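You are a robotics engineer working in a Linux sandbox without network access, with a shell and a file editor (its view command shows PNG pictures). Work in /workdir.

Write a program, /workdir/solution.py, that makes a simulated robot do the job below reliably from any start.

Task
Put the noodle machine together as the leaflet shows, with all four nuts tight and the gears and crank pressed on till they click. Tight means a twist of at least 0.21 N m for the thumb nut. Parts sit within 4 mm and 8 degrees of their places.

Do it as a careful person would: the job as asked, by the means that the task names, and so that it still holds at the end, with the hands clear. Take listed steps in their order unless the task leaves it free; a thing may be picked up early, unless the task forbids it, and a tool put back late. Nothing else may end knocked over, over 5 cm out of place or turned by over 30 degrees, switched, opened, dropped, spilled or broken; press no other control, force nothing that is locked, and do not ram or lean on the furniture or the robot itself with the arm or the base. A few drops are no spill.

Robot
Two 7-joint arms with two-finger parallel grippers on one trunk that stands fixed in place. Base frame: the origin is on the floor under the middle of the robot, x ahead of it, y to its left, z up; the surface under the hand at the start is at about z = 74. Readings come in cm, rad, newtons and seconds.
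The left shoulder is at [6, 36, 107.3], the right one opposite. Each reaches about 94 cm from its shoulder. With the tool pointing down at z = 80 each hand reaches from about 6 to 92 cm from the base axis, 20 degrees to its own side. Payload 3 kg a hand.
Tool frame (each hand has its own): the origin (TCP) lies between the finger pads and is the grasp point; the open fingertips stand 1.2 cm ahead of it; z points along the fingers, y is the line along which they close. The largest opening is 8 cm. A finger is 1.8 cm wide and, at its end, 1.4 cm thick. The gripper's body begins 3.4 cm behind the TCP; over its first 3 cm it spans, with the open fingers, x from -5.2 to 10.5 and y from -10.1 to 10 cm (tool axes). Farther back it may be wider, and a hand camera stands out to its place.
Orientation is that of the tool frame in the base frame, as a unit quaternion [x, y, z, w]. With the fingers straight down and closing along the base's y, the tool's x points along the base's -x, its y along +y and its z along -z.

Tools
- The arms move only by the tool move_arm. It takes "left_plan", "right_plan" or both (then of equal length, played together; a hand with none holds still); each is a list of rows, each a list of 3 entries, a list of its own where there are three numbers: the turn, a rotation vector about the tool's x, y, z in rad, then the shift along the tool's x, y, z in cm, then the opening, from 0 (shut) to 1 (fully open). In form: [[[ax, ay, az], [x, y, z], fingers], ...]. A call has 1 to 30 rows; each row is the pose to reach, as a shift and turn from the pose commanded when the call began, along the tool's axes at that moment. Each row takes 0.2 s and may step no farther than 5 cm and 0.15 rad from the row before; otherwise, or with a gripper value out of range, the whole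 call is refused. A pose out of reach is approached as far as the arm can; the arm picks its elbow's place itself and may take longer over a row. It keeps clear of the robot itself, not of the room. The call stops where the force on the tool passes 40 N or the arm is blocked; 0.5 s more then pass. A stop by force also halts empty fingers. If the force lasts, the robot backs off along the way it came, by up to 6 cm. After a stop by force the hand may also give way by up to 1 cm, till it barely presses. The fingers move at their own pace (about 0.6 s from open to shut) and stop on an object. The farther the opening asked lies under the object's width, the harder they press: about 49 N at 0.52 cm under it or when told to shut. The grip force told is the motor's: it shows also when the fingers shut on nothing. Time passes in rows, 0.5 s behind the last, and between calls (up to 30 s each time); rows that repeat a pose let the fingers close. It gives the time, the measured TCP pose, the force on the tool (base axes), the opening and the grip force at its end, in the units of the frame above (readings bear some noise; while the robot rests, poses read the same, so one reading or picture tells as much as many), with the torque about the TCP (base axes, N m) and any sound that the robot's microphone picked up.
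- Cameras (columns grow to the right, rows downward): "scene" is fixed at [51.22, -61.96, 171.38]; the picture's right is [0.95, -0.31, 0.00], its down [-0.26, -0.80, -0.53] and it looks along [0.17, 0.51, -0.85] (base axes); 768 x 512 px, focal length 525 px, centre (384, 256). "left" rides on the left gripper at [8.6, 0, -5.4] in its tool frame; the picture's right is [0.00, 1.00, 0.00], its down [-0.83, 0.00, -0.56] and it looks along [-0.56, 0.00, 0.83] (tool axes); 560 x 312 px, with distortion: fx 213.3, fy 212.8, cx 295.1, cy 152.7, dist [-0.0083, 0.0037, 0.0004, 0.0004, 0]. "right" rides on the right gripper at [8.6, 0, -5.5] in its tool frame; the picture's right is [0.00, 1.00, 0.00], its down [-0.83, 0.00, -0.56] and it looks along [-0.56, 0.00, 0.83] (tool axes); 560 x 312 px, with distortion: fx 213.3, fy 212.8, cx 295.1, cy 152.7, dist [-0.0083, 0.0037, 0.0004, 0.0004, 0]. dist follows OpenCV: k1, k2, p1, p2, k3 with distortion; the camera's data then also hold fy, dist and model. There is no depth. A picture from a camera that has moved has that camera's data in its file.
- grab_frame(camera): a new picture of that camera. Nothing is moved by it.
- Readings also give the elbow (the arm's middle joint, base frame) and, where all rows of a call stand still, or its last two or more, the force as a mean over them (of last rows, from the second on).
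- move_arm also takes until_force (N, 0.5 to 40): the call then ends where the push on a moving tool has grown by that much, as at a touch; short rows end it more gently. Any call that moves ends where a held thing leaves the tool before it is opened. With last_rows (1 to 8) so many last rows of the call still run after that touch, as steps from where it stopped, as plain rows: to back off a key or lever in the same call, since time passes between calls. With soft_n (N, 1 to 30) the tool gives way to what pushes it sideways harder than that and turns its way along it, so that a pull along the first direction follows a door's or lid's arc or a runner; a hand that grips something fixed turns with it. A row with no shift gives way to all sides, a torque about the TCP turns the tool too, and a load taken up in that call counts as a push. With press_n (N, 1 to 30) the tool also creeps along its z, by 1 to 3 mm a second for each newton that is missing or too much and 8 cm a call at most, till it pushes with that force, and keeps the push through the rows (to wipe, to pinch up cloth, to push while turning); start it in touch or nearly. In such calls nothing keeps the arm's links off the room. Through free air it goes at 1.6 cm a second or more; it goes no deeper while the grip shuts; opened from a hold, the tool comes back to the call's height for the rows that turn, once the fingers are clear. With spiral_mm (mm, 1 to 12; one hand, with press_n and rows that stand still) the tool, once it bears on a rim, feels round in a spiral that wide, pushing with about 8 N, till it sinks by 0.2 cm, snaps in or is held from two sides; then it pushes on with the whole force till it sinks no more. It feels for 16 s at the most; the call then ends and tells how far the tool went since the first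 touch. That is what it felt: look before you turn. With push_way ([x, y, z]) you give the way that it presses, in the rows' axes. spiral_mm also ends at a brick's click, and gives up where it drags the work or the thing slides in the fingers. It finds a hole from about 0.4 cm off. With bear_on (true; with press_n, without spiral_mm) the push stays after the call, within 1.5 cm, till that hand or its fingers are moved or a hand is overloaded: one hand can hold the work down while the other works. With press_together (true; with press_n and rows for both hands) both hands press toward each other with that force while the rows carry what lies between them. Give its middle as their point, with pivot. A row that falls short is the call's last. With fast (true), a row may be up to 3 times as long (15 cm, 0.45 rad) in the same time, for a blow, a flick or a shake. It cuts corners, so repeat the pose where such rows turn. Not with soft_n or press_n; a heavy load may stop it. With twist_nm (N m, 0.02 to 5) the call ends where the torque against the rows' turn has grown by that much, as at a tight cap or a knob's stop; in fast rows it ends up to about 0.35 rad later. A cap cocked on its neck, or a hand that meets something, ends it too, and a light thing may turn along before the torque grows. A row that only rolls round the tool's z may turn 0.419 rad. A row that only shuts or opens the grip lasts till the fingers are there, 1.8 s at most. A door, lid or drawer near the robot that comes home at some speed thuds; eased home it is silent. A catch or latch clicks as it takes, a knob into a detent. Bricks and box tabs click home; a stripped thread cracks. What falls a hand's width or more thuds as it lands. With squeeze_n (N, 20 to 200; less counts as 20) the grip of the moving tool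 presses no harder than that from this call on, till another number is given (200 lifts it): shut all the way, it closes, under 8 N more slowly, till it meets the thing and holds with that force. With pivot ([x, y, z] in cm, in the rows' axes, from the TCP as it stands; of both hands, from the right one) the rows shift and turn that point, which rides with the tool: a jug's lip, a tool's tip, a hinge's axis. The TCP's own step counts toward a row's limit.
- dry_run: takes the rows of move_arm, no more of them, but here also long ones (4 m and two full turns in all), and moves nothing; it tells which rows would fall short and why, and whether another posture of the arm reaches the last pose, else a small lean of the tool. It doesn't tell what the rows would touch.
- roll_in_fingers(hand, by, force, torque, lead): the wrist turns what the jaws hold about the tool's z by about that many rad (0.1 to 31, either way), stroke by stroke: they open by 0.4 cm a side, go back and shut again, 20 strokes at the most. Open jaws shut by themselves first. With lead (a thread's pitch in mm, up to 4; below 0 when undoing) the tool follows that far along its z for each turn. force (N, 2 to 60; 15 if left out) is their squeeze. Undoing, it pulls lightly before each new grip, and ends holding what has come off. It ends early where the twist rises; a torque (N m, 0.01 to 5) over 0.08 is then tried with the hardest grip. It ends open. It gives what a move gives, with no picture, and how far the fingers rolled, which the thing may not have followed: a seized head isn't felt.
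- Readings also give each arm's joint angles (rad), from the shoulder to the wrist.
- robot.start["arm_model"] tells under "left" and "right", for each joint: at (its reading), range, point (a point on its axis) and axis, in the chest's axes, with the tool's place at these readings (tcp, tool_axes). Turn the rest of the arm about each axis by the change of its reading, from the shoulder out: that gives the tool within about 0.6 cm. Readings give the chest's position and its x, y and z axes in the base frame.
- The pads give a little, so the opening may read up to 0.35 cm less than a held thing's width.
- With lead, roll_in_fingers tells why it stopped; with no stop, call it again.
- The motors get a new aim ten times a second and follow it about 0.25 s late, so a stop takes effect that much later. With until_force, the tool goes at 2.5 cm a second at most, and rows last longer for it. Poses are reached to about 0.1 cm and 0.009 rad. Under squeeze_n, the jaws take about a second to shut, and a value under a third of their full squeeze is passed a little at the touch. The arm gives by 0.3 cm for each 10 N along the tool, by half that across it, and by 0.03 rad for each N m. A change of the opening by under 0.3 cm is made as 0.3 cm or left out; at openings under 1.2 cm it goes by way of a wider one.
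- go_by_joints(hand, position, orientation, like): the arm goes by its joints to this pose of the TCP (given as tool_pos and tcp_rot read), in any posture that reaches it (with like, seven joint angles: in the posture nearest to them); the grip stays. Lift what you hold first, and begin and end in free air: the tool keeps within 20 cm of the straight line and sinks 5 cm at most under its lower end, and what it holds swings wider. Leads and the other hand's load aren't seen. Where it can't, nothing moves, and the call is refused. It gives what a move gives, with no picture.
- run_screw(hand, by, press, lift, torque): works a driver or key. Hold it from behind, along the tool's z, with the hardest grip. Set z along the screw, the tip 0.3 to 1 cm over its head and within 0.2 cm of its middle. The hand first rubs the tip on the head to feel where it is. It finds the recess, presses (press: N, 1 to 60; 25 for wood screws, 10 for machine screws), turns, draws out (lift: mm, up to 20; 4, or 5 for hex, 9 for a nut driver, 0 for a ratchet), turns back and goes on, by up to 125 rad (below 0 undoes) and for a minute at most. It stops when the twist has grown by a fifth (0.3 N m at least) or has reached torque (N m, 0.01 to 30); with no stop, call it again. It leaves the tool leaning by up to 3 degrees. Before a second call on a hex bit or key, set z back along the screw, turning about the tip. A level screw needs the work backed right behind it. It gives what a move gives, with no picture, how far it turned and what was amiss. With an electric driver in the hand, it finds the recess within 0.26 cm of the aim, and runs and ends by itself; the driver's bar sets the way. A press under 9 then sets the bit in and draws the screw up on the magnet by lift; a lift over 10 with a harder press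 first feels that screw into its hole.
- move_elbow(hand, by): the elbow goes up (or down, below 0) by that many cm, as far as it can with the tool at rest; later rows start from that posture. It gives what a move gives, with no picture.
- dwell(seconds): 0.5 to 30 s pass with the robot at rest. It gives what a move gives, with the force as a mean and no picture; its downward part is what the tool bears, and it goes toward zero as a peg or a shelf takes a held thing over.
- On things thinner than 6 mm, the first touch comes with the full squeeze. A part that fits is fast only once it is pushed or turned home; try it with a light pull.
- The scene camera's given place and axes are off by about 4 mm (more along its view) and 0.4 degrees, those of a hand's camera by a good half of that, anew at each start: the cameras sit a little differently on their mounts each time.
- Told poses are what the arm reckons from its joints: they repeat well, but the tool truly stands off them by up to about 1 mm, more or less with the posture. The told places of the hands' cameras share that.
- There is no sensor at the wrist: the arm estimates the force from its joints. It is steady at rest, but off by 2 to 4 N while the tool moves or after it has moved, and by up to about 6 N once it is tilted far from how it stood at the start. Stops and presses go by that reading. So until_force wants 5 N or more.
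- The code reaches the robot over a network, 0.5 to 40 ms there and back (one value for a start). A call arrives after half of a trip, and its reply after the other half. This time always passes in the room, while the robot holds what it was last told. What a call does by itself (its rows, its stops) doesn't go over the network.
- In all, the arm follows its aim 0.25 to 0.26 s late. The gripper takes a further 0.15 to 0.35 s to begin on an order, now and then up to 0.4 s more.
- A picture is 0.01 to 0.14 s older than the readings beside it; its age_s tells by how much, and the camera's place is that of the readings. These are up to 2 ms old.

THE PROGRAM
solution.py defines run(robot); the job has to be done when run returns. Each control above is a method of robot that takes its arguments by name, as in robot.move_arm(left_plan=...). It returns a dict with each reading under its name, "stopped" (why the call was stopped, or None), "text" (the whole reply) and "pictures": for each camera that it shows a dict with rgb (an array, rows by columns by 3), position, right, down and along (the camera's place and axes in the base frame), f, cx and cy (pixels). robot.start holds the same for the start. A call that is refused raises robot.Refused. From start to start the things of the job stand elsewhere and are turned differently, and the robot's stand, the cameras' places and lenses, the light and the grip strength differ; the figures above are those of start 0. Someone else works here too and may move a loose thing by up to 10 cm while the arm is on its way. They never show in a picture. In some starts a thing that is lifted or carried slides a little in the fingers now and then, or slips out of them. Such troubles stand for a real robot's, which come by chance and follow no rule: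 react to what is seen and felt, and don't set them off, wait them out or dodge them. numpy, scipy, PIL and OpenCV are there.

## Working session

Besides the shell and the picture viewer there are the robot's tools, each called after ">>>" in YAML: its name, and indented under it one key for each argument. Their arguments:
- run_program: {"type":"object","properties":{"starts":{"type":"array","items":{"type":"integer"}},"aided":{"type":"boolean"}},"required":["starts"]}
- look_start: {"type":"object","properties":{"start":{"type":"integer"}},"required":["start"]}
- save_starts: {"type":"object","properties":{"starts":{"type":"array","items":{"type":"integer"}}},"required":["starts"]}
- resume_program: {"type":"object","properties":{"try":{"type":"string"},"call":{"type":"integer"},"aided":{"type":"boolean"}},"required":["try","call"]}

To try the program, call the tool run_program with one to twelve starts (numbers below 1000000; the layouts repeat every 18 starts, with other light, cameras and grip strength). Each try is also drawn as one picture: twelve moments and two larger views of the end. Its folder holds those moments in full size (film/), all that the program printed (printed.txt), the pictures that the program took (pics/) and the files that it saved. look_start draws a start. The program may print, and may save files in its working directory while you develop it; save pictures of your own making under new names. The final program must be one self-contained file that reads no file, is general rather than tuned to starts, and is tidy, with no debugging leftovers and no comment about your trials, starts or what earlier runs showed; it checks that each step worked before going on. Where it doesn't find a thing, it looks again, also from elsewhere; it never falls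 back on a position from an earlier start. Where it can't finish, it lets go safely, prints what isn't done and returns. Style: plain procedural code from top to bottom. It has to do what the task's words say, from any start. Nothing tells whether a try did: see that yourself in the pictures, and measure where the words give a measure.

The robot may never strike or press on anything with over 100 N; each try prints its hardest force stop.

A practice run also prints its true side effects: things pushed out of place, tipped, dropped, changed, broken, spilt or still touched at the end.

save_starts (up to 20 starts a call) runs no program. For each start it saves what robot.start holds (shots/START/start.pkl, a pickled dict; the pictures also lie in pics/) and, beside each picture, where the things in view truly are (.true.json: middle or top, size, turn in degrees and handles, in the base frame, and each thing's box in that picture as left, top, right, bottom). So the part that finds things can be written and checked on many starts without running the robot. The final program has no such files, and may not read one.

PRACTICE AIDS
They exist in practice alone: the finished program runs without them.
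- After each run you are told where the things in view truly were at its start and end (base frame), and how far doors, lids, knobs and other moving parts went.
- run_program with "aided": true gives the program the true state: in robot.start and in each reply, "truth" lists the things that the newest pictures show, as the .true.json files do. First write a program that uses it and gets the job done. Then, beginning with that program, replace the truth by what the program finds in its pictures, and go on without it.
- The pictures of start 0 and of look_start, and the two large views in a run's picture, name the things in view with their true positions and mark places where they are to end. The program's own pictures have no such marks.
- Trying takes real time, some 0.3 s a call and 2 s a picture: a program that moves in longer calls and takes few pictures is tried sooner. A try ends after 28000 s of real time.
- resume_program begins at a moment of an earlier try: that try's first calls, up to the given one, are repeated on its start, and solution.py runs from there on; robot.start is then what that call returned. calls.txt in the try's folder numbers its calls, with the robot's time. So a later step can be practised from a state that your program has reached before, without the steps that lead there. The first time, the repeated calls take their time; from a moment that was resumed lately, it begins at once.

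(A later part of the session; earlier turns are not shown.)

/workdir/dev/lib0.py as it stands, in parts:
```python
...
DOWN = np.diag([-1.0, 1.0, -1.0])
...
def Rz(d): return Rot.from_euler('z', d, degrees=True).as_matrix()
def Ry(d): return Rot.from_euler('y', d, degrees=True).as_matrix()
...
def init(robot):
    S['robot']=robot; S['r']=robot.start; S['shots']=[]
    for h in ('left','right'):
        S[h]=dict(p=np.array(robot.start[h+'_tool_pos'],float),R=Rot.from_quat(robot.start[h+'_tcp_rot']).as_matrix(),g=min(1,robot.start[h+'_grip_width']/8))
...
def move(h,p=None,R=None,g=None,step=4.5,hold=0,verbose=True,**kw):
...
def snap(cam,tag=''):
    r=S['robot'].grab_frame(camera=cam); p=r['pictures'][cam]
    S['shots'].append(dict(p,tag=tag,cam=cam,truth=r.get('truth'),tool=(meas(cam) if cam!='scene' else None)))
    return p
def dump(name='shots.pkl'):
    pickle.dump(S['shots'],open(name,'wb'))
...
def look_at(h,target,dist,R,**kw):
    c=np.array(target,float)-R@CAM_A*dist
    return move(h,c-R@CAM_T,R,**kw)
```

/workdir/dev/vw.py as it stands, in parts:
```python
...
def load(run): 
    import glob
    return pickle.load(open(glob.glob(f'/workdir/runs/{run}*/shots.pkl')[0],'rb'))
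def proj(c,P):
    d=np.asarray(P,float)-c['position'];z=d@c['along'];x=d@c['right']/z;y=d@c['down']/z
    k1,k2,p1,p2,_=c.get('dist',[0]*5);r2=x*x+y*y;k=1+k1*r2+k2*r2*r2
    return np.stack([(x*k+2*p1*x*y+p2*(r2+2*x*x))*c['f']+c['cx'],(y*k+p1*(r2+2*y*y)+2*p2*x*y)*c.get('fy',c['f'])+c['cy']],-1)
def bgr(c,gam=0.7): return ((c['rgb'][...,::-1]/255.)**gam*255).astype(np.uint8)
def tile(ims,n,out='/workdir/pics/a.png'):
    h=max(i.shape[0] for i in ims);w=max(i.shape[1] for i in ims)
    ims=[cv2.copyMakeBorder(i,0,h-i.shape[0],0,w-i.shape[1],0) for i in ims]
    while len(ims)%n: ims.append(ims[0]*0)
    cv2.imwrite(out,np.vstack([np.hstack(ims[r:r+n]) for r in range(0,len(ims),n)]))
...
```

View /workdir/pics/b.png

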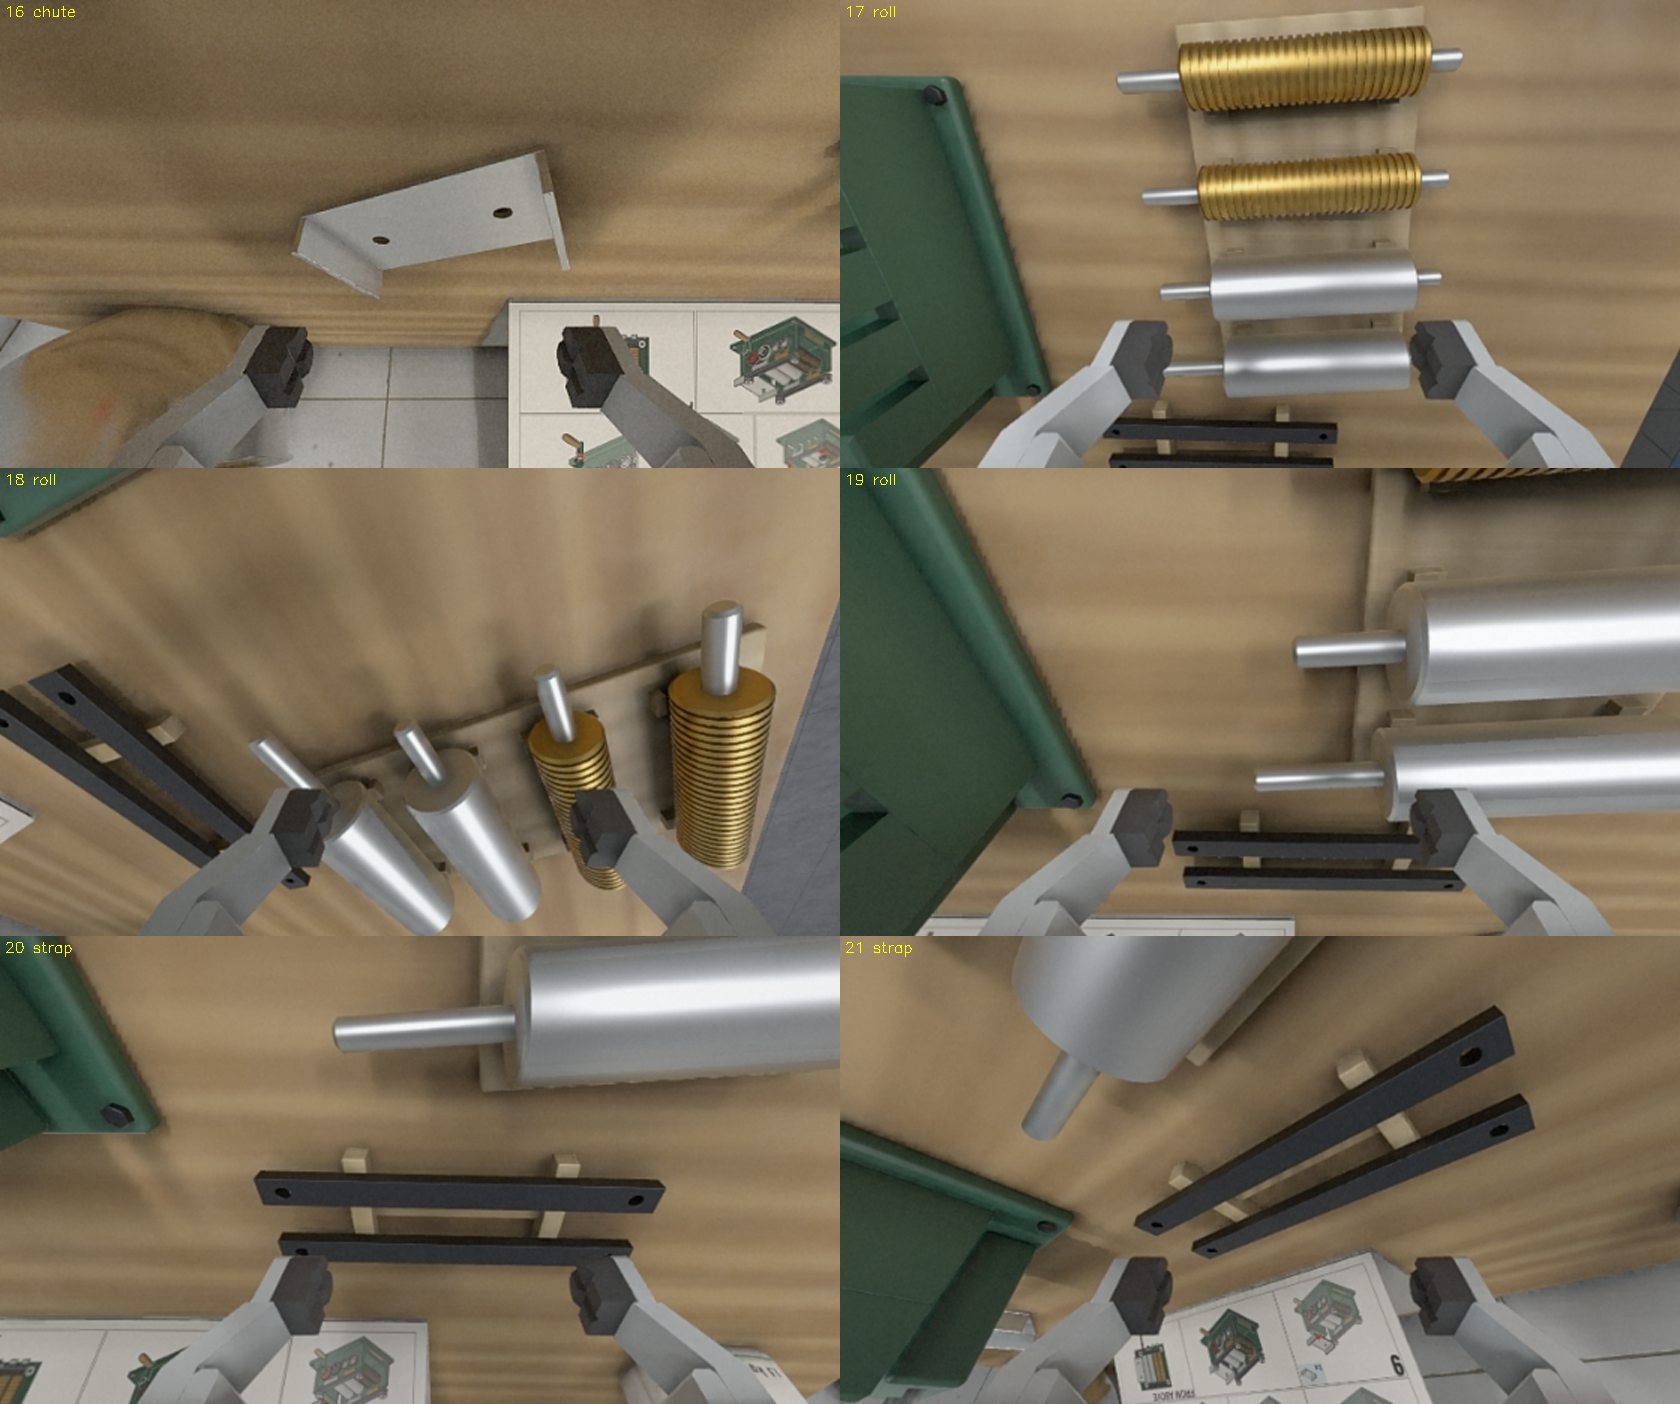

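```bash
cd /workdir/dev; cat >> vw.py <<'E'
def ray(c,u,v):
    K=np.array([[c['f'],0,c['cx']],[0,c.get('fy',c['f']),c['cy']],[0,0,1.]])
    x,y=cv2.undistortPoints(np.array([[[u,v]]],float),K,np.array(c.get('dist',np.zeros(5)),float))[0,0]
    d=c['along']+x*c['right']+y*c['down'];return c['position'],d/np.linalg.norm(d)
def tri(obs):
    A=0;b=0
    for c,u,v in obs:
        p,d=ray(c,u,v);Q=np.eye(3)-np.outer(d,d);A=A+Q;b=b+Q@p
    X=np.linalg.solve(A,b);return X,max(np.linalg.norm(proj(c,X)-(u,v)) for c,u,v in obs)
def onz(c,u,v,z):
    p,d=ray(c,u,v);return p+d*(z-p[2])/d[2]
E
cat > t2.py <<'E'
from vw import *
sh=load('005');org={0:(0,0),1:(840,0),2:(0,468),3:(840,468),4:(0,936),5:(840,936),6:(0,1404),22:(840,1404)}
def T(n,*o):
    X,e=tri([(sh[i],(u-org[i][0]+.5)/1.5-.5,(v-org[i][1]+.5)/1.5-.5) for i,u,v in o]);print(n,X.round(2),round(e,1))
T('nr tip',(0,150,135),(1,885,99))
T('nr base',(0,203,116),(1,991,115))
T('nl tip',(0,558,135),(1,1437,103),(22,944,1732),(5,1569,1320))
T('nl base',(0,537,113),(1,1397,115),(22,1012,1672),(5,1514,1276))
T('fl tip',(0,503,398),(2,517,900),(22,1502,1738),(6,469,1830))
T('fl base',(0,498,363),(2,505,831),(22,1455,1672),(6,465,1772),(3,1155,878))
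T('fr tip',(2,80,820),(3,936,660),(6,245,1519))
T('fr base',(2,157,752),(3,1036,612),(6,298,1487))
T('peg r tip',(3,984,722),(5,1031,1042),(6,283,1636),(0,361,388))
T('peg l tip',(2,404,859),(5,1055,1202),(6,373,1746),(0,445,388))
T('peg r base',(3,1005,708),(5,1049,1046),(6,295,1620))
T('bolt fr',(3,1062,518),(4,150,993),(6,277,1449))
T('bolt nr',(3,1529,520),(4,764,995))
T('block fr',(5,1016,1004),(6,234,1586),(3,953,668))
T('block nr',(5,1078,1006),(6,288,1560))
T('block fl',(5,1047,1227),(6,363,1752))
T('wall r near outer top',(0,181,83),(1,969,75))
T('wall r near inner top',(0,216,76),(1,1006,74))
T('wall l near outer top',(0,556,79),(1,1416,76))
T('wall l near inner top',(0,521,79),(1,1383,76))
T('r slot4 bottom outer rear',(3,1168,558),(4,303,1125))
T('r slot3 bottom outer rear',(3,1282,558),(4,443,1125))
T('r slot3 bottom outer front',(3,1313,558),(4,481,1125))
T('r slot2 bottom outer rear',(3,1397,559),(4,577,1125))
T('r slot1 bottom outer rear',(3,1492,560),(4,686,1125))
T('r tooth34 top outer rear',(3,1172,589),(4,339,1244))
T('r tooth34 top outer front',(3,1277,589),(4,432,1244))
T('r tooth23 top outer rear',(3,1327,590),(4,488,1244))
T('r tooth23 top outer front',(3,1436,590),(4,592,1244))
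T('r tooth12 top outer rear',(3,1492,591),(4,645,1243))
T('r tooth12 top outer front',(3,1568,591),(4,721,1241))
T('r wall top outer rear',(3,984,583),(4,148,1238))
T('base fr',(3,1042,503),(4,120,965))
T('base nr',(3,1551,503),(4,798,965))
import json
for s in range(18):
    names={}
    for c in ['scene','left','right']:
        for t in json.load(open(f'../shots/{s}/pics/000_{c}.true.json'))['things']: names[(t['name'],tuple(t['centre']))]=t
    o=[]
    for (n,c),t in sorted(names.items()):
        if n in('top strap','feed chute','long drive roller'): o.append(f"{n[:5]} {c[:2]} {t['yaw']:.0f} r={np.hypot(c[0]-6,abs(c[1])-36):.1f}")
    print(s,' | '.join(o))
E
python3 t2.py
```

```text
nr tip [ 60.35 -10.96  87.89] 0.8
nr base [ 60.47 -10.97  84.66] 0.6
nl tip [60.46  4.44 87.92] 5.5
nl base [60.46  4.4  84.78] 4.4
fl tip [79.15  4.37 88.02] 5.7
fl base [79.06  4.45 85.11] 2.5
fr tip [ 78.93 -10.54  88.25] 3.6
fr base [ 78.99 -10.48  85.19] 2.7
peg r tip [82.38 -6.5  85.32] 3.7
peg l tip [82.29  0.39 85.4 ] 3.5
peg r base [82.46 -6.37 84.24] 2.1
bolt fr [ 83.42 -11.97  75.41] 2.0
bolt nr [ 59.32 -11.84  75.32] 2.2
block fr [83.66 -8.18 84.15] 5.3
block nr [81.8  -8.35 82.97] 2.9
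block fl [84.21  2.49 83.89] 2.9
wall r near outer top [ 59.08 -11.39  84.68] 0.5
wall r near inner top [ 58.92 -10.18  84.26] 3.6
wall l near outer top [58.98  5.09 84.28] 0.0
wall l near inner top [59.    3.65 84.41] 2.7
r slot4 bottom outer rear [ 76.59 -11.06  80.95] 4.0
r slot3 bottom outer rear [ 72.02 -11.01  80.93] 0.4
r slot3 bottom outer front [ 70.78 -11.01  80.93] 1.6
r slot2 bottom outer rear [ 67.53 -11.01  80.92] 2.6
r slot1 bottom outer rear [ 63.83 -11.02  80.91] 4.0
r tooth34 top outer rear [ 75.05 -10.96  84.99] 0.7
r tooth34 top outer front [ 72.24 -10.97  84.99] 2.0
r tooth23 top outer rear [ 70.74 -10.94  84.98] 0.8
r tooth23 top outer front [ 67.72 -10.96  84.98] 0.8
r tooth12 top outer rear [ 66.14 -10.93  84.95] 0.6
r tooth12 top outer front [ 63.93 -10.93  84.88] 1.7
r wall top outer rear [ 80.45 -11.11  84.83] 1.4
base fr [ 84.71 -12.48  74.42] 0.7
base nr [ 58.03 -12.5   74.42] 0.6
0 feed  (89.8, -28.1) -67 r=84.2 | long  (78.5, 28.2) 4 r=72.9 | top s (87.5, 22.1) -92 r=82.7 | top s (92.1, 21.9) -92 r=87.2
1 feed  (85.6, -27.5) -121 r=80.1 | long  (79.8, 20.3) 3 r=75.5 | top s (87.1, 25.7) -89 r=81.8 | top s (91.7, 25.8) -89 r=86.3
2 feed  (86.8, -20.3) -64 r=82.3 | long  (79.3, 25.3) 5 r=74.1 | top s (87.4, 20.4) -94 r=82.9 | top s (92.0, 20.1) -94 r=87.5
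3 feed  (90.8, -21.6) -79 r=86.0 | long  (78.0, 22.2) -14 r=73.3 | top s (88.4, 17.2) -77 r=84.5 | top s (92.9, 18.3) -77 r=88.7
4 feed  (91.8, -26.6) -55 r=86.3 | long  (78.7, 27.3) 8 r=73.2 | top s (87.0, 19.8) -95 r=82.6 | top s (91.6, 19.4) -95 r=87.2
5 feed  (82.3, -31.8) -95 r=76.4 | long  (79.3, 27.4) 8 r=73.8 | top s (88.3, 20.9) -103 r=83.7 | top s (92.8, 19.9) -103 r=88.3
6 feed  (89.1, -21.8) -110 r=84.3 | long  (77.5, 28.7) -1 r=71.9 | top s (85.9, 16.6) -81 r=82.2 | top s (90.5, 17.3) -81 r=86.5
7 feed  (90.8, -23.6) -110 r=85.7 | long  (79.4, 22.6) 6 r=74.6 | top s (88.4, 21.7) -83 r=83.6 | top s (93.0, 22.3) -83 r=88.1
8 feed  (89.9, -25.2) -90 r=84.6 | long  (78.1, 19.4) -14 r=74.0 | top s (87.9, 23.1) -88 r=82.9 | top s (92.5, 23.2) -88 r=87.4
9 feed  (82.9, -30.2) -107 r=77.1 | long  (78.9, 27.6) 0 r=73.4 | top s (87.1, 13.3) -80 r=84.2 | top s (91.7, 14.1) -80 r=88.5
10 feed  (83.3, -22.5) -86 r=78.5 | long  (78.8, 37.4) -5 r=72.8 | top s (89.7, 36.0) -75 r=83.7 | top s (94.1, 37.2) -75 r=88.1
11 feed  (86.9, -21.0) -84 r=82.3 | long  (78.5, 17.5) -10 r=74.8 | top s (87.6, 26.8) -82 r=82.1 | top s (92.1, 27.5) -82 r=86.5
12 feed  (82.7, -27.6) -88 r=77.2 | long  (78.2, 21.1) -8 r=73.7 | top s (89.2, 24.8) -101 r=84.0 | top s (93.8, 23.9) -101 r=88.6
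13 feed  (82.7, -21.6) -89 r=78.0 | long  (79.2, 31.1) 11 r=73.4 | top s (87.8, 19.9) -86 r=83.4 | top s (92.4, 20.2) -86 r=87.8
14 feed  (88.8, -32.3) -103 r=82.9 | long  (79.0, 26.1) 2 r=73.7 | top s (86.7, 21.5) -95 r=82.0 | top s (91.3, 21.1) -95 r=86.6
15 feed  (86.1, -22.7) -93 r=81.2 | long  (79.4, 16.9) -3 r=75.8 | top s (88.6, 19.8) -81 r=84.2 | top s (93.1, 20.5) -81 r=88.5
16 feed  (89.6, -29.4) -98 r=83.9 | long  (77.8, 23.2) 1 r=72.9 | top s (86.9, 20.1) -89 r=82.4 | top s (91.5, 20.2) -89 r=86.9
17 feed  (88.0, -29.0) -94 r=82.3 | long  (79.1, 29.1) -4 r=73.4 | top s (87.5, 28.7) -88 r=81.8 | top s (92.1, 28.9) -88 r=86.4
```

```bash
cd /workdir/dev; cat > geo.py <<'E'
import numpy as np, cv2
from scipy.spatial.transform import Rotation
TABLE=74.0
def turn(axis, degrees):
    return Rotation.from_euler(axis, degrees, degrees=True).as_matrix()
def pose(position=(0, 0, 0), rotation=np.eye(3)):
    T = np.eye(4); T[:3, :3], T[:3, 3] = rotation, position
    return T
def flat_pose(x, y, z, yaw): return pose((x, y, z), turn('z', yaw))
def small_move(v): return pose(v[:3], Rotation.from_rotvec(v[3:]).as_matrix())
def inverse(T): return pose(-T[:3, :3].T @ T[:3, 3], T[:3, :3].T)
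def apply(T, points): return np.asarray(points, float) @ T[:3, :3].T + T[:3, 3]
def unit(v): return v / np.maximum(np.linalg.norm(v, axis=-1, keepdims=True), 1e-9)
def yaw_of(T): return np.degrees(np.arctan2(T[1, 0], T[0, 0]))

# ---- shapes
def box(x0, x1, y0, y1, z0, z1):
    return ('box', np.sort([[x0, y0, z0], [x1, y1, z1]], axis=0).astype(float))
def rod(axis, u, v, a0, a1, radius):
    """cylinder along axis (0,1,2), through (u,v) in the other two coordinates"""
    return ('rod', axis, np.array([u, v], float), min(a0, a1), max(a0, a1), radius)
def along(axis, uv, a):
    uv = np.atleast_2d(uv)
    return np.insert(np.broadcast_to(uv, (max(len(uv), np.size(a)), 2)), axis, a, axis=1).astype(float)
def line(p, q, spacing=0.35, n=None):
    p, q = np.array(p, float), np.array(q, float)
    n = n or max(1, int(np.linalg.norm(q - p) / spacing))
    s = (np.arange(n) + 1.0) / (n + 1)
    return np.hstack([p + s[:, None] * (q - p), np.tile(unit(q - p), (n, 1))])
def ring(axis, u, v, a, radius, n=24):
    t = np.arange(n) * 2 * np.pi / n
    c, s = np.cos(t), np.sin(t)
    return np.hstack([along(axis, np.c_[u + radius * c, v + radius * s], a), along(axis, np.c_[-s, c], 0)])
def outline(shape, eye, spacing=0.3):
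    """Edge samples of a shape as seen from eye: fixed edges and the flanks of its rods"""
    out = [shape['edges']]
    for f in shape.get('flanks', ()):
        _, axis, uv, a0, a1, radius = f[:6]
        d = np.delete(eye, axis) - uv
        dist = max(np.linalg.norm(d), radius * 1.01)
        for side in (-1, 1):
            t = np.arctan2(d[1], d[0]) + side * np.arccos(radius / dist)
            at = uv + radius * np.array([np.cos(t), np.sin(t)])
            out.append(line(along(axis, at, a0)[0], along(axis, at, a1)[0], spacing, n=f[6] if len(f)>6 else None))
    return np.vstack(out)
def hidden(points, eye, solids, grow):
    d = points - eye
    d = np.where(np.abs(d) < 1e-9, 1e-9, d)
    hit = np.zeros(len(points), bool)
    for s in solids:
        if s[0] == 'box':
            a, b = (s[1][0] - grow - eye) / d, (s[1][1] + grow - eye) / d
            near, far = np.minimum(a, b).max(1), np.maximum(a, b).min(1)
        else:
            _, axis, uv, a0, a1, radius = s[:6]
            a, b = (a0 - grow - eye[axis]) / d[:, axis], (a1 + grow - eye[axis]) / d[:, axis]
            e, f = np.delete(eye, axis) - uv, np.delete(d, axis, 1)
            A, B = (f * f).sum(1), f @ e
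            D = B * B - A * (e @ e - (radius + grow) ** 2)
            root = np.sqrt(np.maximum(D, 0))
            near = np.maximum(np.minimum(a, b), (-B - root) / A)
            far = np.minimum(np.maximum(a, b), (-B + root) / A)
        hit |= (near < far) & (near < 1) & (far > 0)
    return hit
def pixels(pic, p):
    """Pixels of points given in the camera's frame"""
    z = np.maximum(p[..., 2], 0.5)
    x, y = p[..., 0] / z, p[..., 1] / z
    k1, k2, p1, p2 = pic['dist'][:4]
    r2 = np.minimum(x * x + y * y, 4.0)
    k = 1 + k1 * r2 + k2 * r2 * r2
    return np.stack([(x * k + 2 * p1 * x * y + p2 * (r2 + 2 * x * x)) * pic['f'] + pic['cx'],
                     (y * k + p1 * (r2 + 2 * y * y) + 2 * p2 * x * y) * pic['fy'] + pic['cy']], -1)
def sample(image, uv):
    uv = np.asarray(uv, np.float32)
    flat = uv.reshape(-1, 2)
    n = len(flat); w = 1024
    flat = np.vstack([flat, np.zeros((-n % w, 2), np.float32)]).reshape(-1, w, 2)
    out = cv2.remap(image, flat, None, cv2.INTER_LINEAR, borderMode=cv2.BORDER_REPLICATE)
    return out.reshape((-1,) + image.shape[2:])[:n].reshape(uv.shape[:-1] + image.shape[2:])
def find_edges(image, uv, tangent, reach):
    """offset along the normal of the best colour step, and its strength"""
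    normal = np.c_[-tangent[:, 1], tangent[:, 0]]
    s = np.arange(-reach - 1.5, reach + 1.6, 0.5)
    grid = uv[:, None, None] + s[None, :, None, None] * normal[:, None, None] + np.array([-1.2, 0, 1.2])[None, None, :, None] * tangent[:, None, None]
    profile = sample(image, grid).mean(2)
    step = np.linalg.norm(profile[:, 4:] + profile[:, 3:-1] - profile[:, 1:-3] - profile[:, :-4], axis=2) / 2
    s = s[2:-2]
    a, b, c = step[:, :-2], step[:, 1:-1], step[:, 2:]
    score = np.where((b >= a) & (b >= c), np.sqrt(b) * np.exp(-0.5 * (s[1:-1] / (0.8 * reach)) ** 2), 0)
    k = score.argmax(1); i = np.arange(len(uv))
    a, b, c = a[i, k], b[i, k], c[i, k]
    offset = s[1:-1][k] + 0.25 * (a - c) / np.minimum(a - 2 * b + c, -1e-6)
    strength = np.where(score[i, k] > 0, b, 0)
    return normal, np.where(strength>0,offset,0), strength
def finger_mask(shape, width=8.0):
    m = np.zeros(shape[:2], np.uint8)
    dx=(8-width)/2*21.0
    cv2.fillPoly(m,[np.array([(164+dx,210),(214+dx,210),(214+dx,276),(170+dx,292),(150+dx*1.4,312),(70,312),(140+dx,250)]).astype(int),np.array([(426-dx,210),(366-dx,210),(366-dx,276),(415-dx,292),(430-dx*1.4,312),(510,312),(450-dx,250)]).astype(int)],1)
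    return m
E
cat > fitdim.py <<'E'
from geo import *
from vw import load,tile,lab,bgr
def mkpic(c):
    p=dict(c);p['img']=c['rgb'].astype(np.float32)
    Rm=np.c_[c['right'],c['down'],c['along']];u,_,v=np.linalg.svd(Rm)
    p['T']=pose(c['position'],u@v);p['mask']=finger_mask(c['rgb'].shape,c.get('width',8));return p
def campose(pic,P):
    h=pic['cam'][0];T=pic['T']@small_move(np.array([P.get(h+k,0) for k in ('tx','ty','tz','rx','ry','rz')])*[1,1,1,.01,.01,.01])
    i=pic.get('id')
    T[:3,3]+=[P.get(f'v{i}{k}',0) for k in 'xyz']
    return T
def run(items,P,sig,reaches=(5,4,3,2.5,2,2,1.5,1.5),quiet=False):
    """items: (pic, fn(P)->(shape,T))"""
    keys=list(sig);P0=dict(P);P=dict(P)
    for k in keys: P.setdefault(k,0.);P0.setdefault(k,0.)
    def pts(P,cache):
        out=[]
        for pic,fn in items:
            if fn not in cache: cache[fn]=fn(P)
            shape,T=cache[fn];C=inverse(campose(pic,P))@T;eye=inverse(C)[:3,3]
            e=outline(shape,eye);q=dict(pic);h=pic['cam'][0];q['f']=pic['f']*(1+P.get(h+'f',0)/100);q['fy']=pic['fy']*(1+P.get(h+'f',0)/100)
            q['cx']=pic['cx']+P.get(h+'cx',0);q['cy']=pic['cy']+P.get(h+'cy',0)
            out.append((shape,e,eye,C,q,pixels(q,apply(C,e[:,:3]))))
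        return out
    for reach in reaches:
        cur=pts(P,{});obs=[]
        for shape,e,eye,C,q,uv in cur:
            t=pixels(q,apply(C,e[:,:3]+0.01*e[:,3:]))-uv;ln=np.linalg.norm(t,axis=1)/0.01;t=unit(t)
            ok=(uv[:,0]>5)&(uv[:,0]<554)&(uv[:,1]>5)&(uv[:,1]<306)&(apply(C,e[:,:3])[:,2]>3)&(ln>2)
            ok&=~hidden(e[:,:3],eye,shape['solids'],-0.03)
            if not shape.get('nomask'): ok&=sample(q['mask'],uv)==0
            n,o,s=find_edges(q['img'],uv,t,reach);ok2=ok&(s>5)
            obs.append((ok2,n,uv+n*o[:,None],np.minimum(s/20,1),ok,uv))
        def res(c): return np.concatenate([((x[5]-tg)*n).sum(1)[ok] for x,(ok,n,tg,w,_,_) in zip(c,obs)])
        w0=np.concatenate([w[ok] for ok,n,tg,w,_,_ in obs]);r=res(cur);J=[]
        for k in keys:
            Q=dict(P);Q[k]+=1e-4;J.append((res(pts(Q,{}))-r)/1e-4)
        J=np.array(J).T;L=np.array([1/sig[k]**2 for k in keys]);x0=np.array([P[k]-P0[k] for k in keys]);dx=np.zeros(len(keys))
        for it in range(6):
            w=w0/(1+((r+J@dx)/(0.25*reach))**2)
            H=J.T@(J*w[:,None])+np.diag(L);dx=-np.linalg.solve(H,J.T@(w*r)+L*x0)
        for k,d in zip(keys,dx): P[k]+=d
    sd=np.sqrt(np.diag(np.linalg.inv(H)))
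    if not quiet:
        print('n',len(r),'median',np.median(np.abs(r)).round(3))
        print(' '.join(f'{k}={P[k]:.3f}({s:.2f})' for k,s in zip(keys,sd) if k[0]!='v'))
        print(' '.join(f'{P[k]:.2f}' for k in keys if k[0]=='v'))
    return P,obs
def draw(items,obs,s=2,crop=True,pad=12):
    ims={}
    for (pic,fn),(ok,n,tg,w,vis,uv) in zip(items,obs):
        im,bb=ims.setdefault(id(pic),(cv2.resize(bgr(pic),None,fx=s,fy=s,interpolation=cv2.INTER_CUBIC),[]))
        for p,g,t in zip(uv[vis],ok[vis],tg[vis]):
            cv2.circle(im,tuple(((p+.5)*s-.5).round().astype(int)),1,(0,0,255) if not g else (0,255,0) if np.linalg.norm(p-t)<.6 else (0,255,255),-1);bb.append(p)
    out=[]
    for im,bb in ims.values():
        if crop and len(bb):
            lo=np.maximum(np.min(bb,0)-pad,0)*s;hi=(np.max(bb,0)+pad)*s;im=im[int(lo[1]):int(hi[1]),int(lo[0]):int(hi[0])]
        out.append(im)
    return out
E
cat > f_frame.py <<'E'
from fitdim import *
import pickle
sh=load('005');pics=[dict(mkpic(c),id=i) for i,c in enumerate(sh)]
def frame(P):
    g=lambda k:P[k]
    yi,yo,zt,zs,xe,sw,ch=g('yi'),g('yo'),g('zt'),g('zs'),g('xe'),g('sw'),0.25
    xs=[g('s1'),g('s2'),g('s3'),g('s4')];E=[];Sd=[];F=[]
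    for s in(-1,1):
        Sd.append(box(-g('xf'),xe,s*yi,s*yo,0,zs))
        ends=[-g('xf')]+[x+k*sw for x in xs for k in(-1,1)]+[xe]
        for a,b in zip(ends[::2],ends[1::2]):
            Sd.append(box(a,b,s*yi,s*yo,zs-.1,zt))
            for y in(yi,yo):
                for x in(a,b): E.append(line((x,s*y,zs),(x,s*y,zt-ch),n=8))
            for y in (yi+g('cy'),yo-g('cy')): E.append(line((a+ch,s*y,zt),(b-ch,s*y,zt),n=6))
        for x in xs:
            for y in(yi,yo): E.append(line((x-sw,s*y,zs),(x+sw,s*y,zs),n=2))
        for x in(-g('xf'),xe): E.append(line((x,s*yo,1.5),(x,s*yo,zs),n=10))
        for x in(-g('sx'),g('sx')):
            F.append(rod(2,x,s*g('sy'),zt+.2,13.6,g('sr'))+(8,));E.append(ring(2,x,s*g('sy'),g('sz'),g('sr2'),8));Sd.append(rod(2,x,s*g('sy'),zt,g('sz')-.1,g('sr')))
        F.append(rod(2,g('px'),s*g('py'),g('bz'),g('pz')-.2,g('pr'))+(3,));E.append(ring(2,g('px'),s*g('py'),g('pz'),g('pr2'),10))
        E.append(line((g('b0'),s*g('by'),g('bz')),(g('b1'),s*g('by'),g('bz')),n=6))
        E.append(line((g('a0')+.5,s*g('ay'),.5),(g('a1')-.5,s*g('ay'),.5),n=30))
    E.append(line((g('b1'),-g('by'),g('bz')),(g('b1'),g('by'),g('bz')),n=20))
    E.append(line((g('b0'),-g('by'),g('bz')),(g('b0'),g('by'),g('bz')),n=20))
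    E.append(line((g('a0'),-g('ay'),.5),(g('a0'),g('ay'),.5),n=20))
    E.append(line((g('a1'),-g('ay'),.5),(g('a1'),g('ay'),.5),n=20))
    Sd+=[box(g('b0'),g('b1'),-g('by'),g('by'),0,g('bz')),box(-10.8,-9.8,-yi,yi,0,4),box(g('a0'),g('a1'),-g('ay'),g('ay'),0,.5)]
    return dict(edges=np.vstack(E),solids=Sd,flanks=F),flat_pose(P['X'],P['Y'],TABLE,P['A'])
P=dict(X=69.7,Y=-3.1,A=0,yi=6.85,yo=8.1,zt=10.9,zs=6.9,xe=10.8,xf=10.8,sw=.62,s1=-6.5,s2=-2.8,s3=1.75,s4=6.3,cy=0.1,sx=9.3,sy=7.5,sr=.3,sr2=.25,sz=14.1,px=12.6,py=3.45,pr=.3,pr2=.25,pz=11.4,bz=10,b0=11.3,b1=14.3,by=5.4,a0=-11.7,a1=15,ay=9.4)
if __name__=='__main__':
    sig={k:.3 for k in P};sig['A']=2
    for h in 'lr':
        for k in('tx','ty','tz'):sig[h+k]=.25
        for k in('rx','ry','rz'):sig[h+k]=.5
    ids=[0,1,2,3,4,5,6,22,23,7,17,19,20]
    items=[(pics[i],frame) for i in ids]
    P,obs=run(items,P,sig,(8,7,6,5,4,3,3))
    for i in ids:
        for k in'xyz':sig[f'v{i}{k}']=.03
    P,obs=run(items,P,sig,(3,2.5,2,2,1.5,1.5))
    pickle.dump(P,open('P005.pkl','wb'))
    d=draw(items,obs,2,False);tile([d[i] for i in(0,3,5,7)],2)
E
time python3 f_frame.py
```

```text
n 3871 median 0.347
X=69.582(0.01) Y=-2.972(0.00) A=-0.013(0.02) yi=6.798(0.01) yo=8.152(0.00) zt=10.729(0.01) zs=6.705(0.01) xe=10.649(0.01) xf=10.677(0.01) sw=0.641(0.00) s1=-6.651(0.01) s2=-2.947(0.01) s3=1.591(0.01) s4=6.182(0.01) cy=0.119(0.00) sx=9.280(0.01) sy=7.473(0.01) sr=0.288(0.00) sr2=0.293(0.01) sz=13.704(0.01) px=12.552(0.02) py=3.481(0.01) pr=0.330(0.01) pr2=0.392(0.01) pz=11.112(0.02) bz=9.615(0.02) b0=10.993(0.02) b1=14.258(0.03) by=5.403(0.01) a0=-11.474(0.01) a1=14.872(0.03) ay=9.670(0.01) ltx=-0.331(0.01) lty=-0.201(0.02) ltz=0.044(0.01) lrx=-0.233(0.08) lry=0.063(0.07) lrz=0.449(0.05) rtx=0.242(0.01) rty=-0.240(0.01) rtz=0.241(0.01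) rrx=-0.149(0.05) rry=0.095(0.05) rrz=-0.115(0.04)

n 3780 median 0.204
X=69.582(0.02) Y=-2.966(0.02) A=0.002(0.05) yi=6.794(0.01) yo=8.152(0.01) zt=10.626(0.02) zs=6.597(0.03) xe=10.645(0.02) xf=10.661(0.02) sw=0.645(0.00) s1=-6.645(0.01) s2=-2.951(0.01) s3=1.587(0.01) s4=6.173(0.01) cy=0.126(0.01) sx=9.274(0.01) sy=7.465(0.01) sr=0.295(0.00) sr2=0.289(0.01) sz=13.586(0.03) px=12.549(0.02) py=3.484(0.01) pr=0.406(0.01) pr2=0.393(0.01) pz=10.984(0.03) bz=9.467(0.03) b0=11.056(0.03) b1=14.242(0.03) by=5.425(0.02) a0=-11.461(0.02) a1=14.814(0.03) ay=9.680(0.02) ltx=-0.303(0.03) lty=-0.291(0.03) ltz=0.155(0.03) lrx=-0.336(0.10) lry=-0.028(0.10) lrz=0.358(0.09) rtx=0.236(0.02) rty=-0.278(0.02) rtz=0.336(0.03) rrx=-0.060(0.06) rry=0.149(0.09) rrz=-0.097(0.08)
0.03 -0.01 -0.03 0.03 0.02 -0.01 -0.02 -0.01 0.01 -0.02 -0.00 -0.03 -0.01 -0.07 -0.01 0.05 0.05 0.03 -0.02 0.01 -0.02 -0.02 -0.01 0.01 -0.01 0.00 0.01 0.00 0.00 -0.00 0.01 0.03 -0.01 -0.01 0.00 -0.02 0.00 -0.00 0.00
real	0m46.586s
user	0m47.322s
sys	0m0.773s
```

View /workdir/pics/a.png

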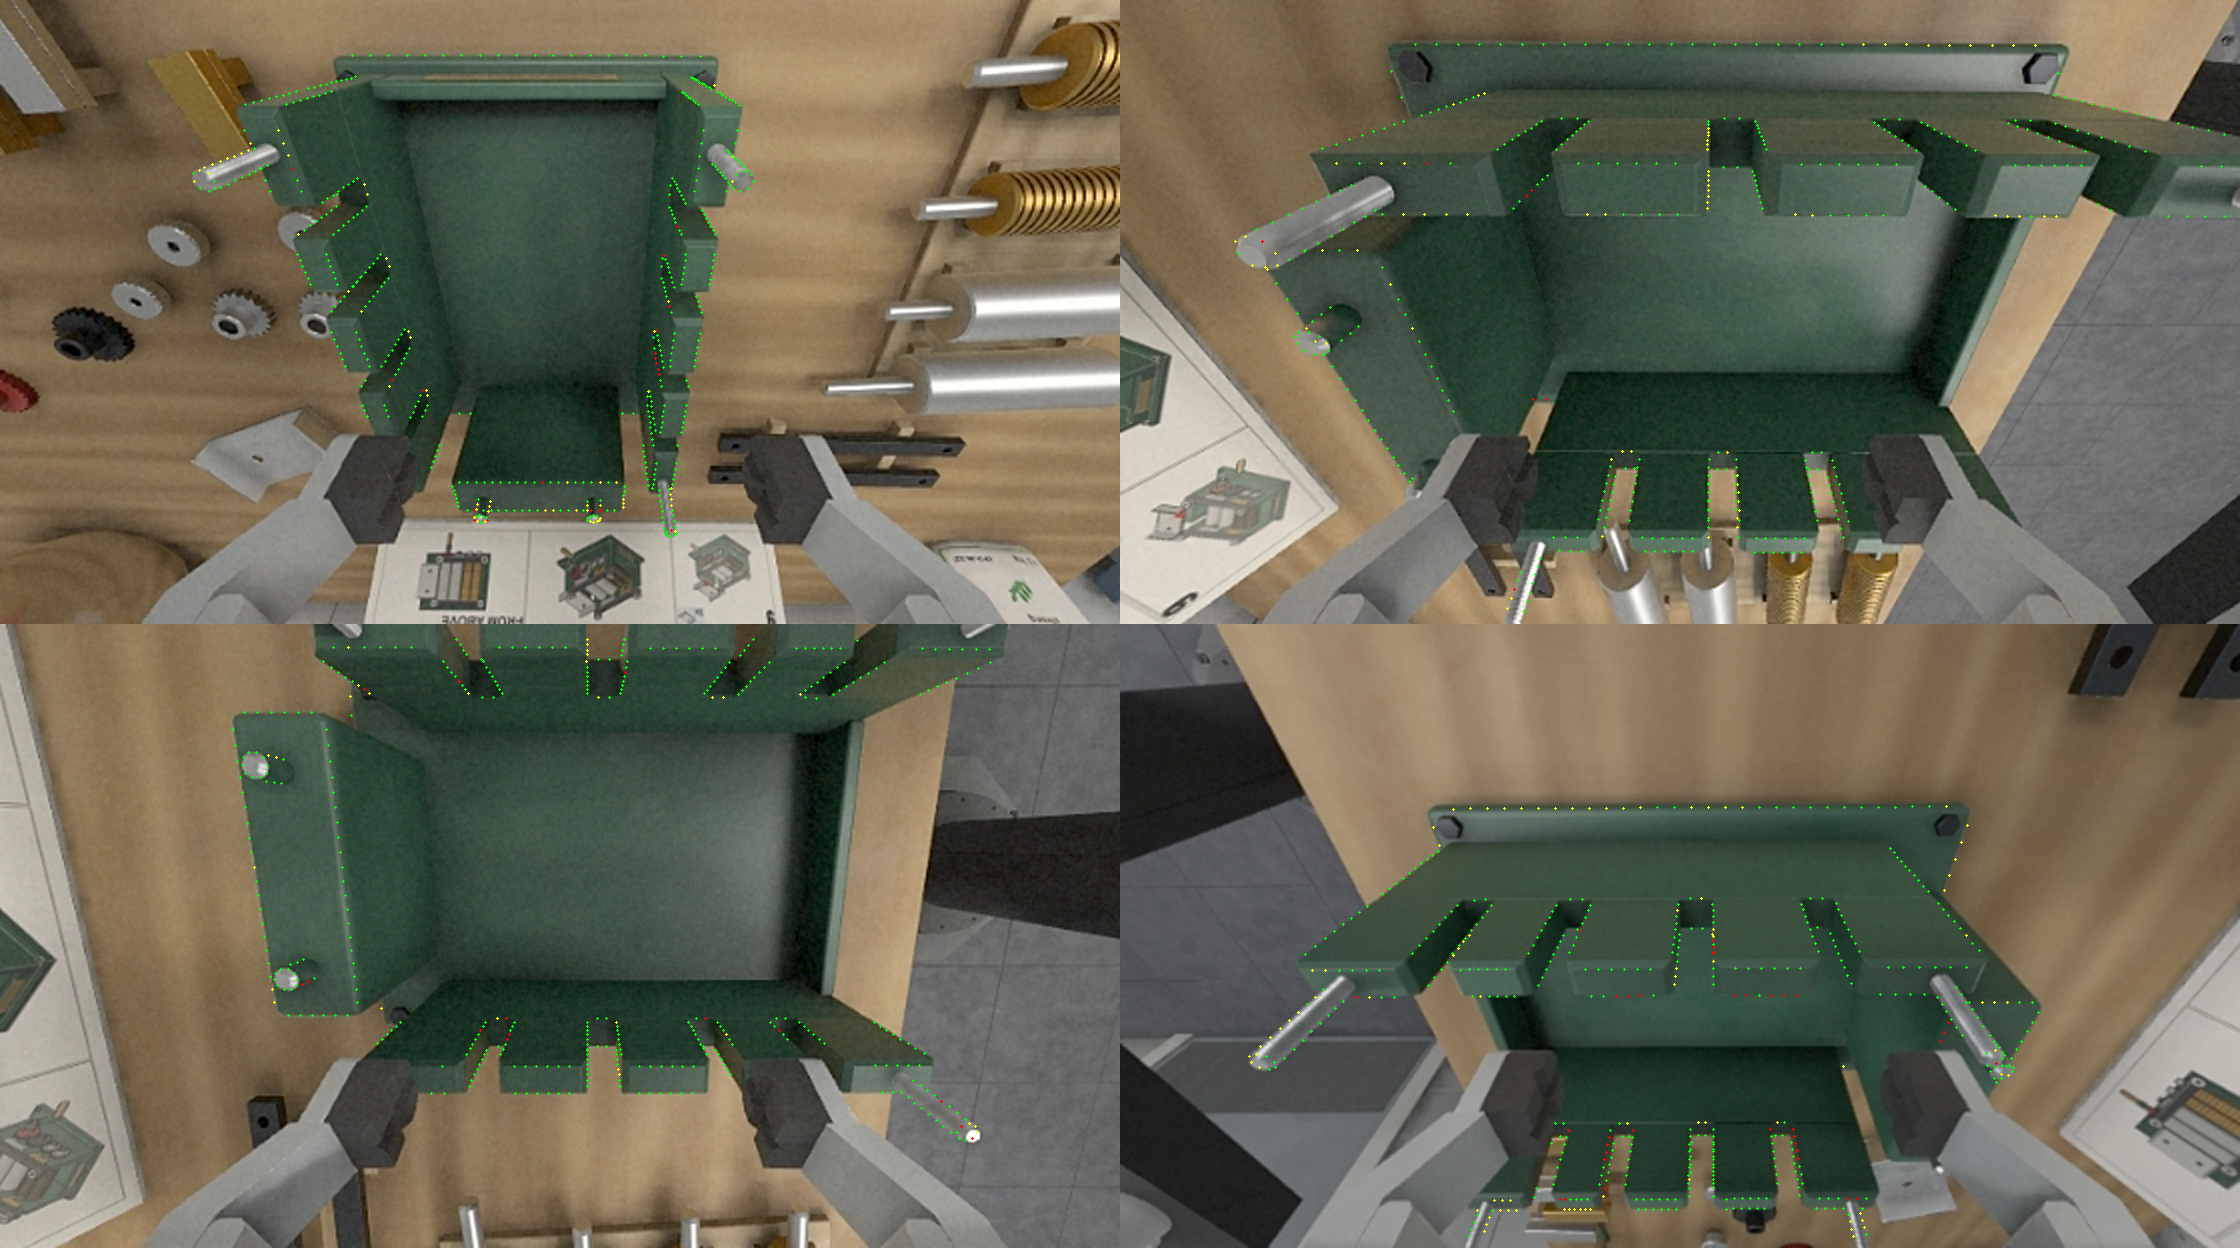

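```bash
cd /workdir/dev; cat > t3.py <<'E'
from vw import *
sh=load('005')
def z(i,x0,x1):
    a=cv2.resize(bgr(sh[i],.5)[200:312,x0:x1],None,fx=6,fy=6,interpolation=cv2.INTER_CUBIC);return a
tile([z(11,100,230),z(11,350,480),z(19,100,230),z(19,350,480)],2)
E
python3 t3.py
```

```text
(no output)
```

View /workdir/pics/a.png

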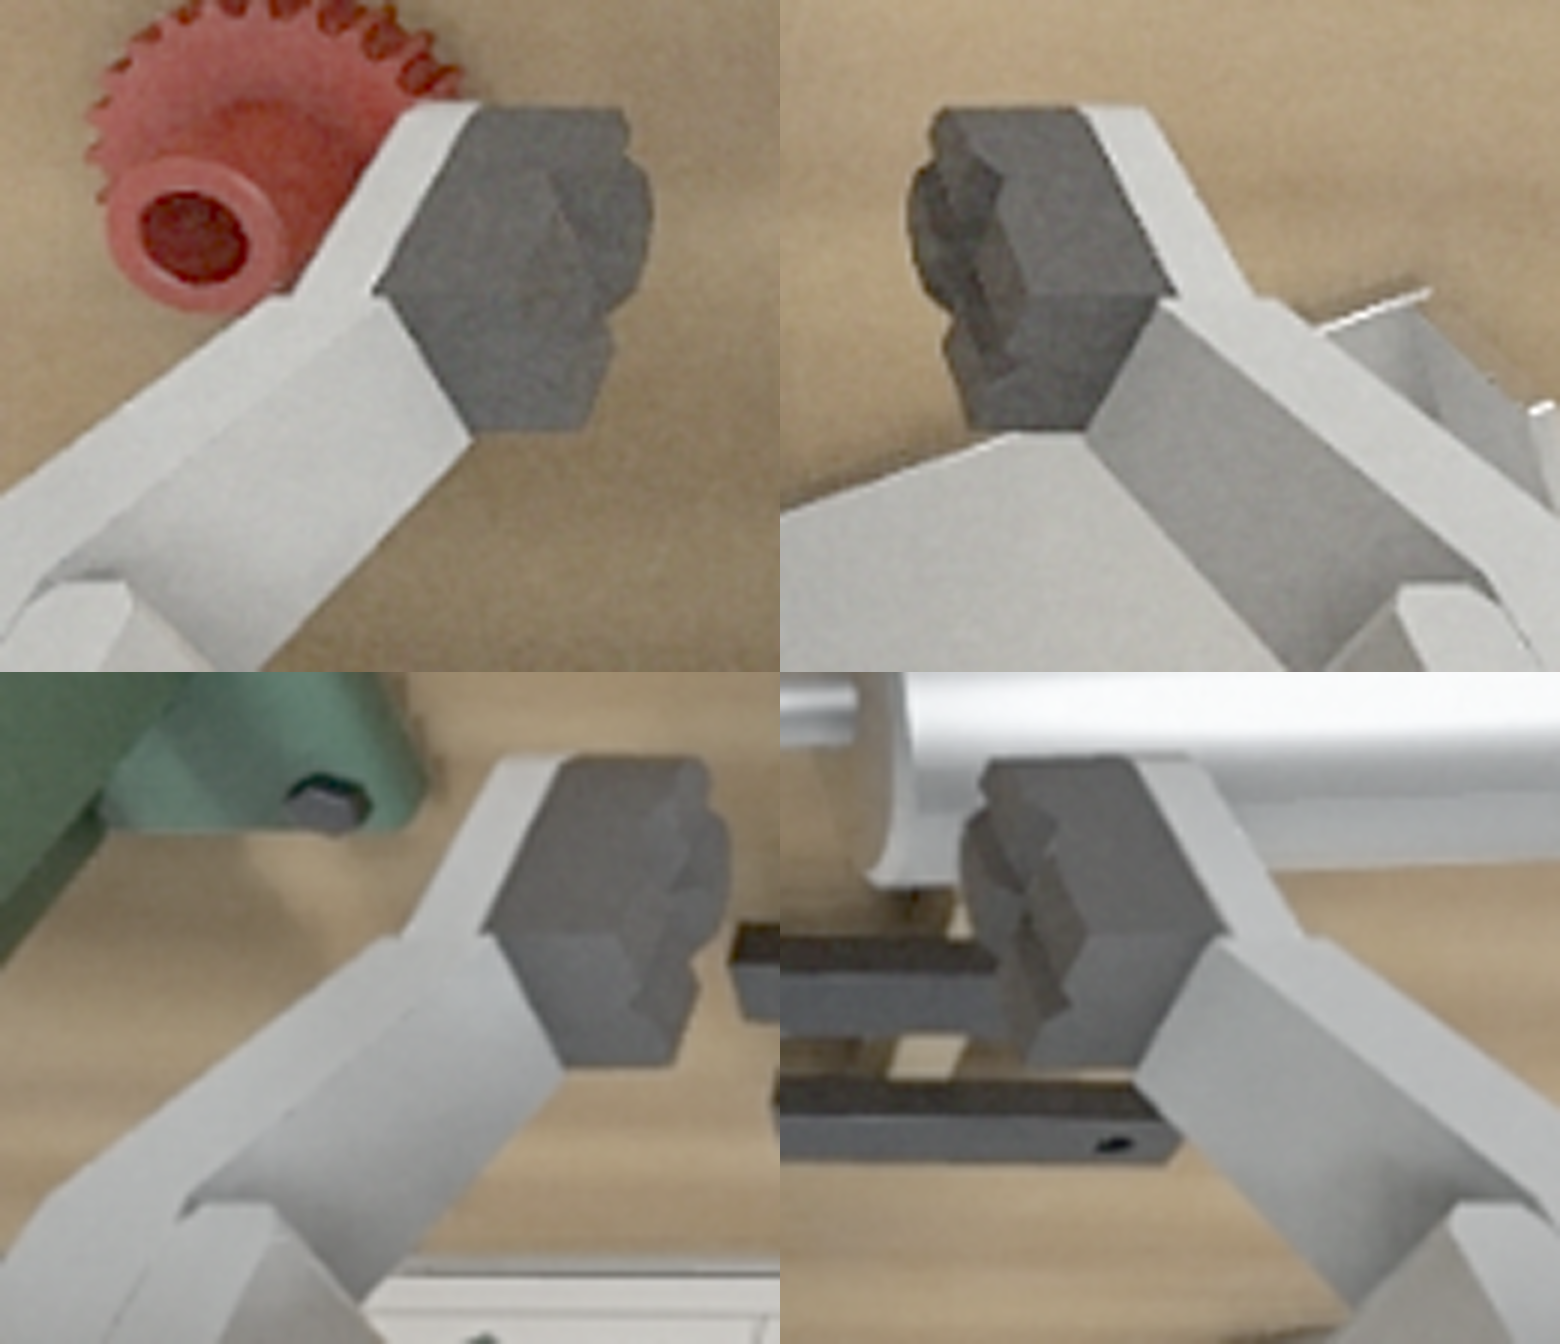

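```bash
cd /workdir; cat > dev/e4.py <<'E'
def run(robot):
    init(robot)
    def v(h,p,R,tag):
        move(h,p,R,hold=2,verbose=False); snap(h,tag)
    def w(h,T,d,R,tag):
        look_at(h,T,d,R,hold=2,verbose=False); snap(h,tag)
    move('left',[55,40,108],DOWN,verbose=False)
    for h,s in (('right',-1),('left',1)):
        v(h,[66,28*s,104],Ry(15)@DOWN,'high')
        v(h,[64,28*s,92],Ry(15)@DOWN,'near')
        v(h,[78,28*s,92],Ry(5)@DOWN,'far')
        v(h,[66,4*s,104],Ry(15)@DOWN,'fr0')
        w(h,[68,0,82],22,Ry(-15)@DOWN,'fr1')
        w(h,[67,0,82],21,Ry(30)@DOWN,'fr2')
        w(h,[69,0,82],22,Rz(-s*90)@Ry(20)@DOWN,'fr3')
        w(h,[69,0,82],24,Rz(-s*90)@Ry(-15)@DOWN,'fr4')
        move(h,[66,4*s,100],DOWN,verbose=False)
        w(h,[67,0,82],22,Rz(s*70)@Ry(15)@DOWN,'fr5')
        move(h,[55,40*s,108],DOWN,verbose=False)
    dump()
E
cat dev/lib0.py dev/e4.py > solution.py
```

```text
(no output)
```

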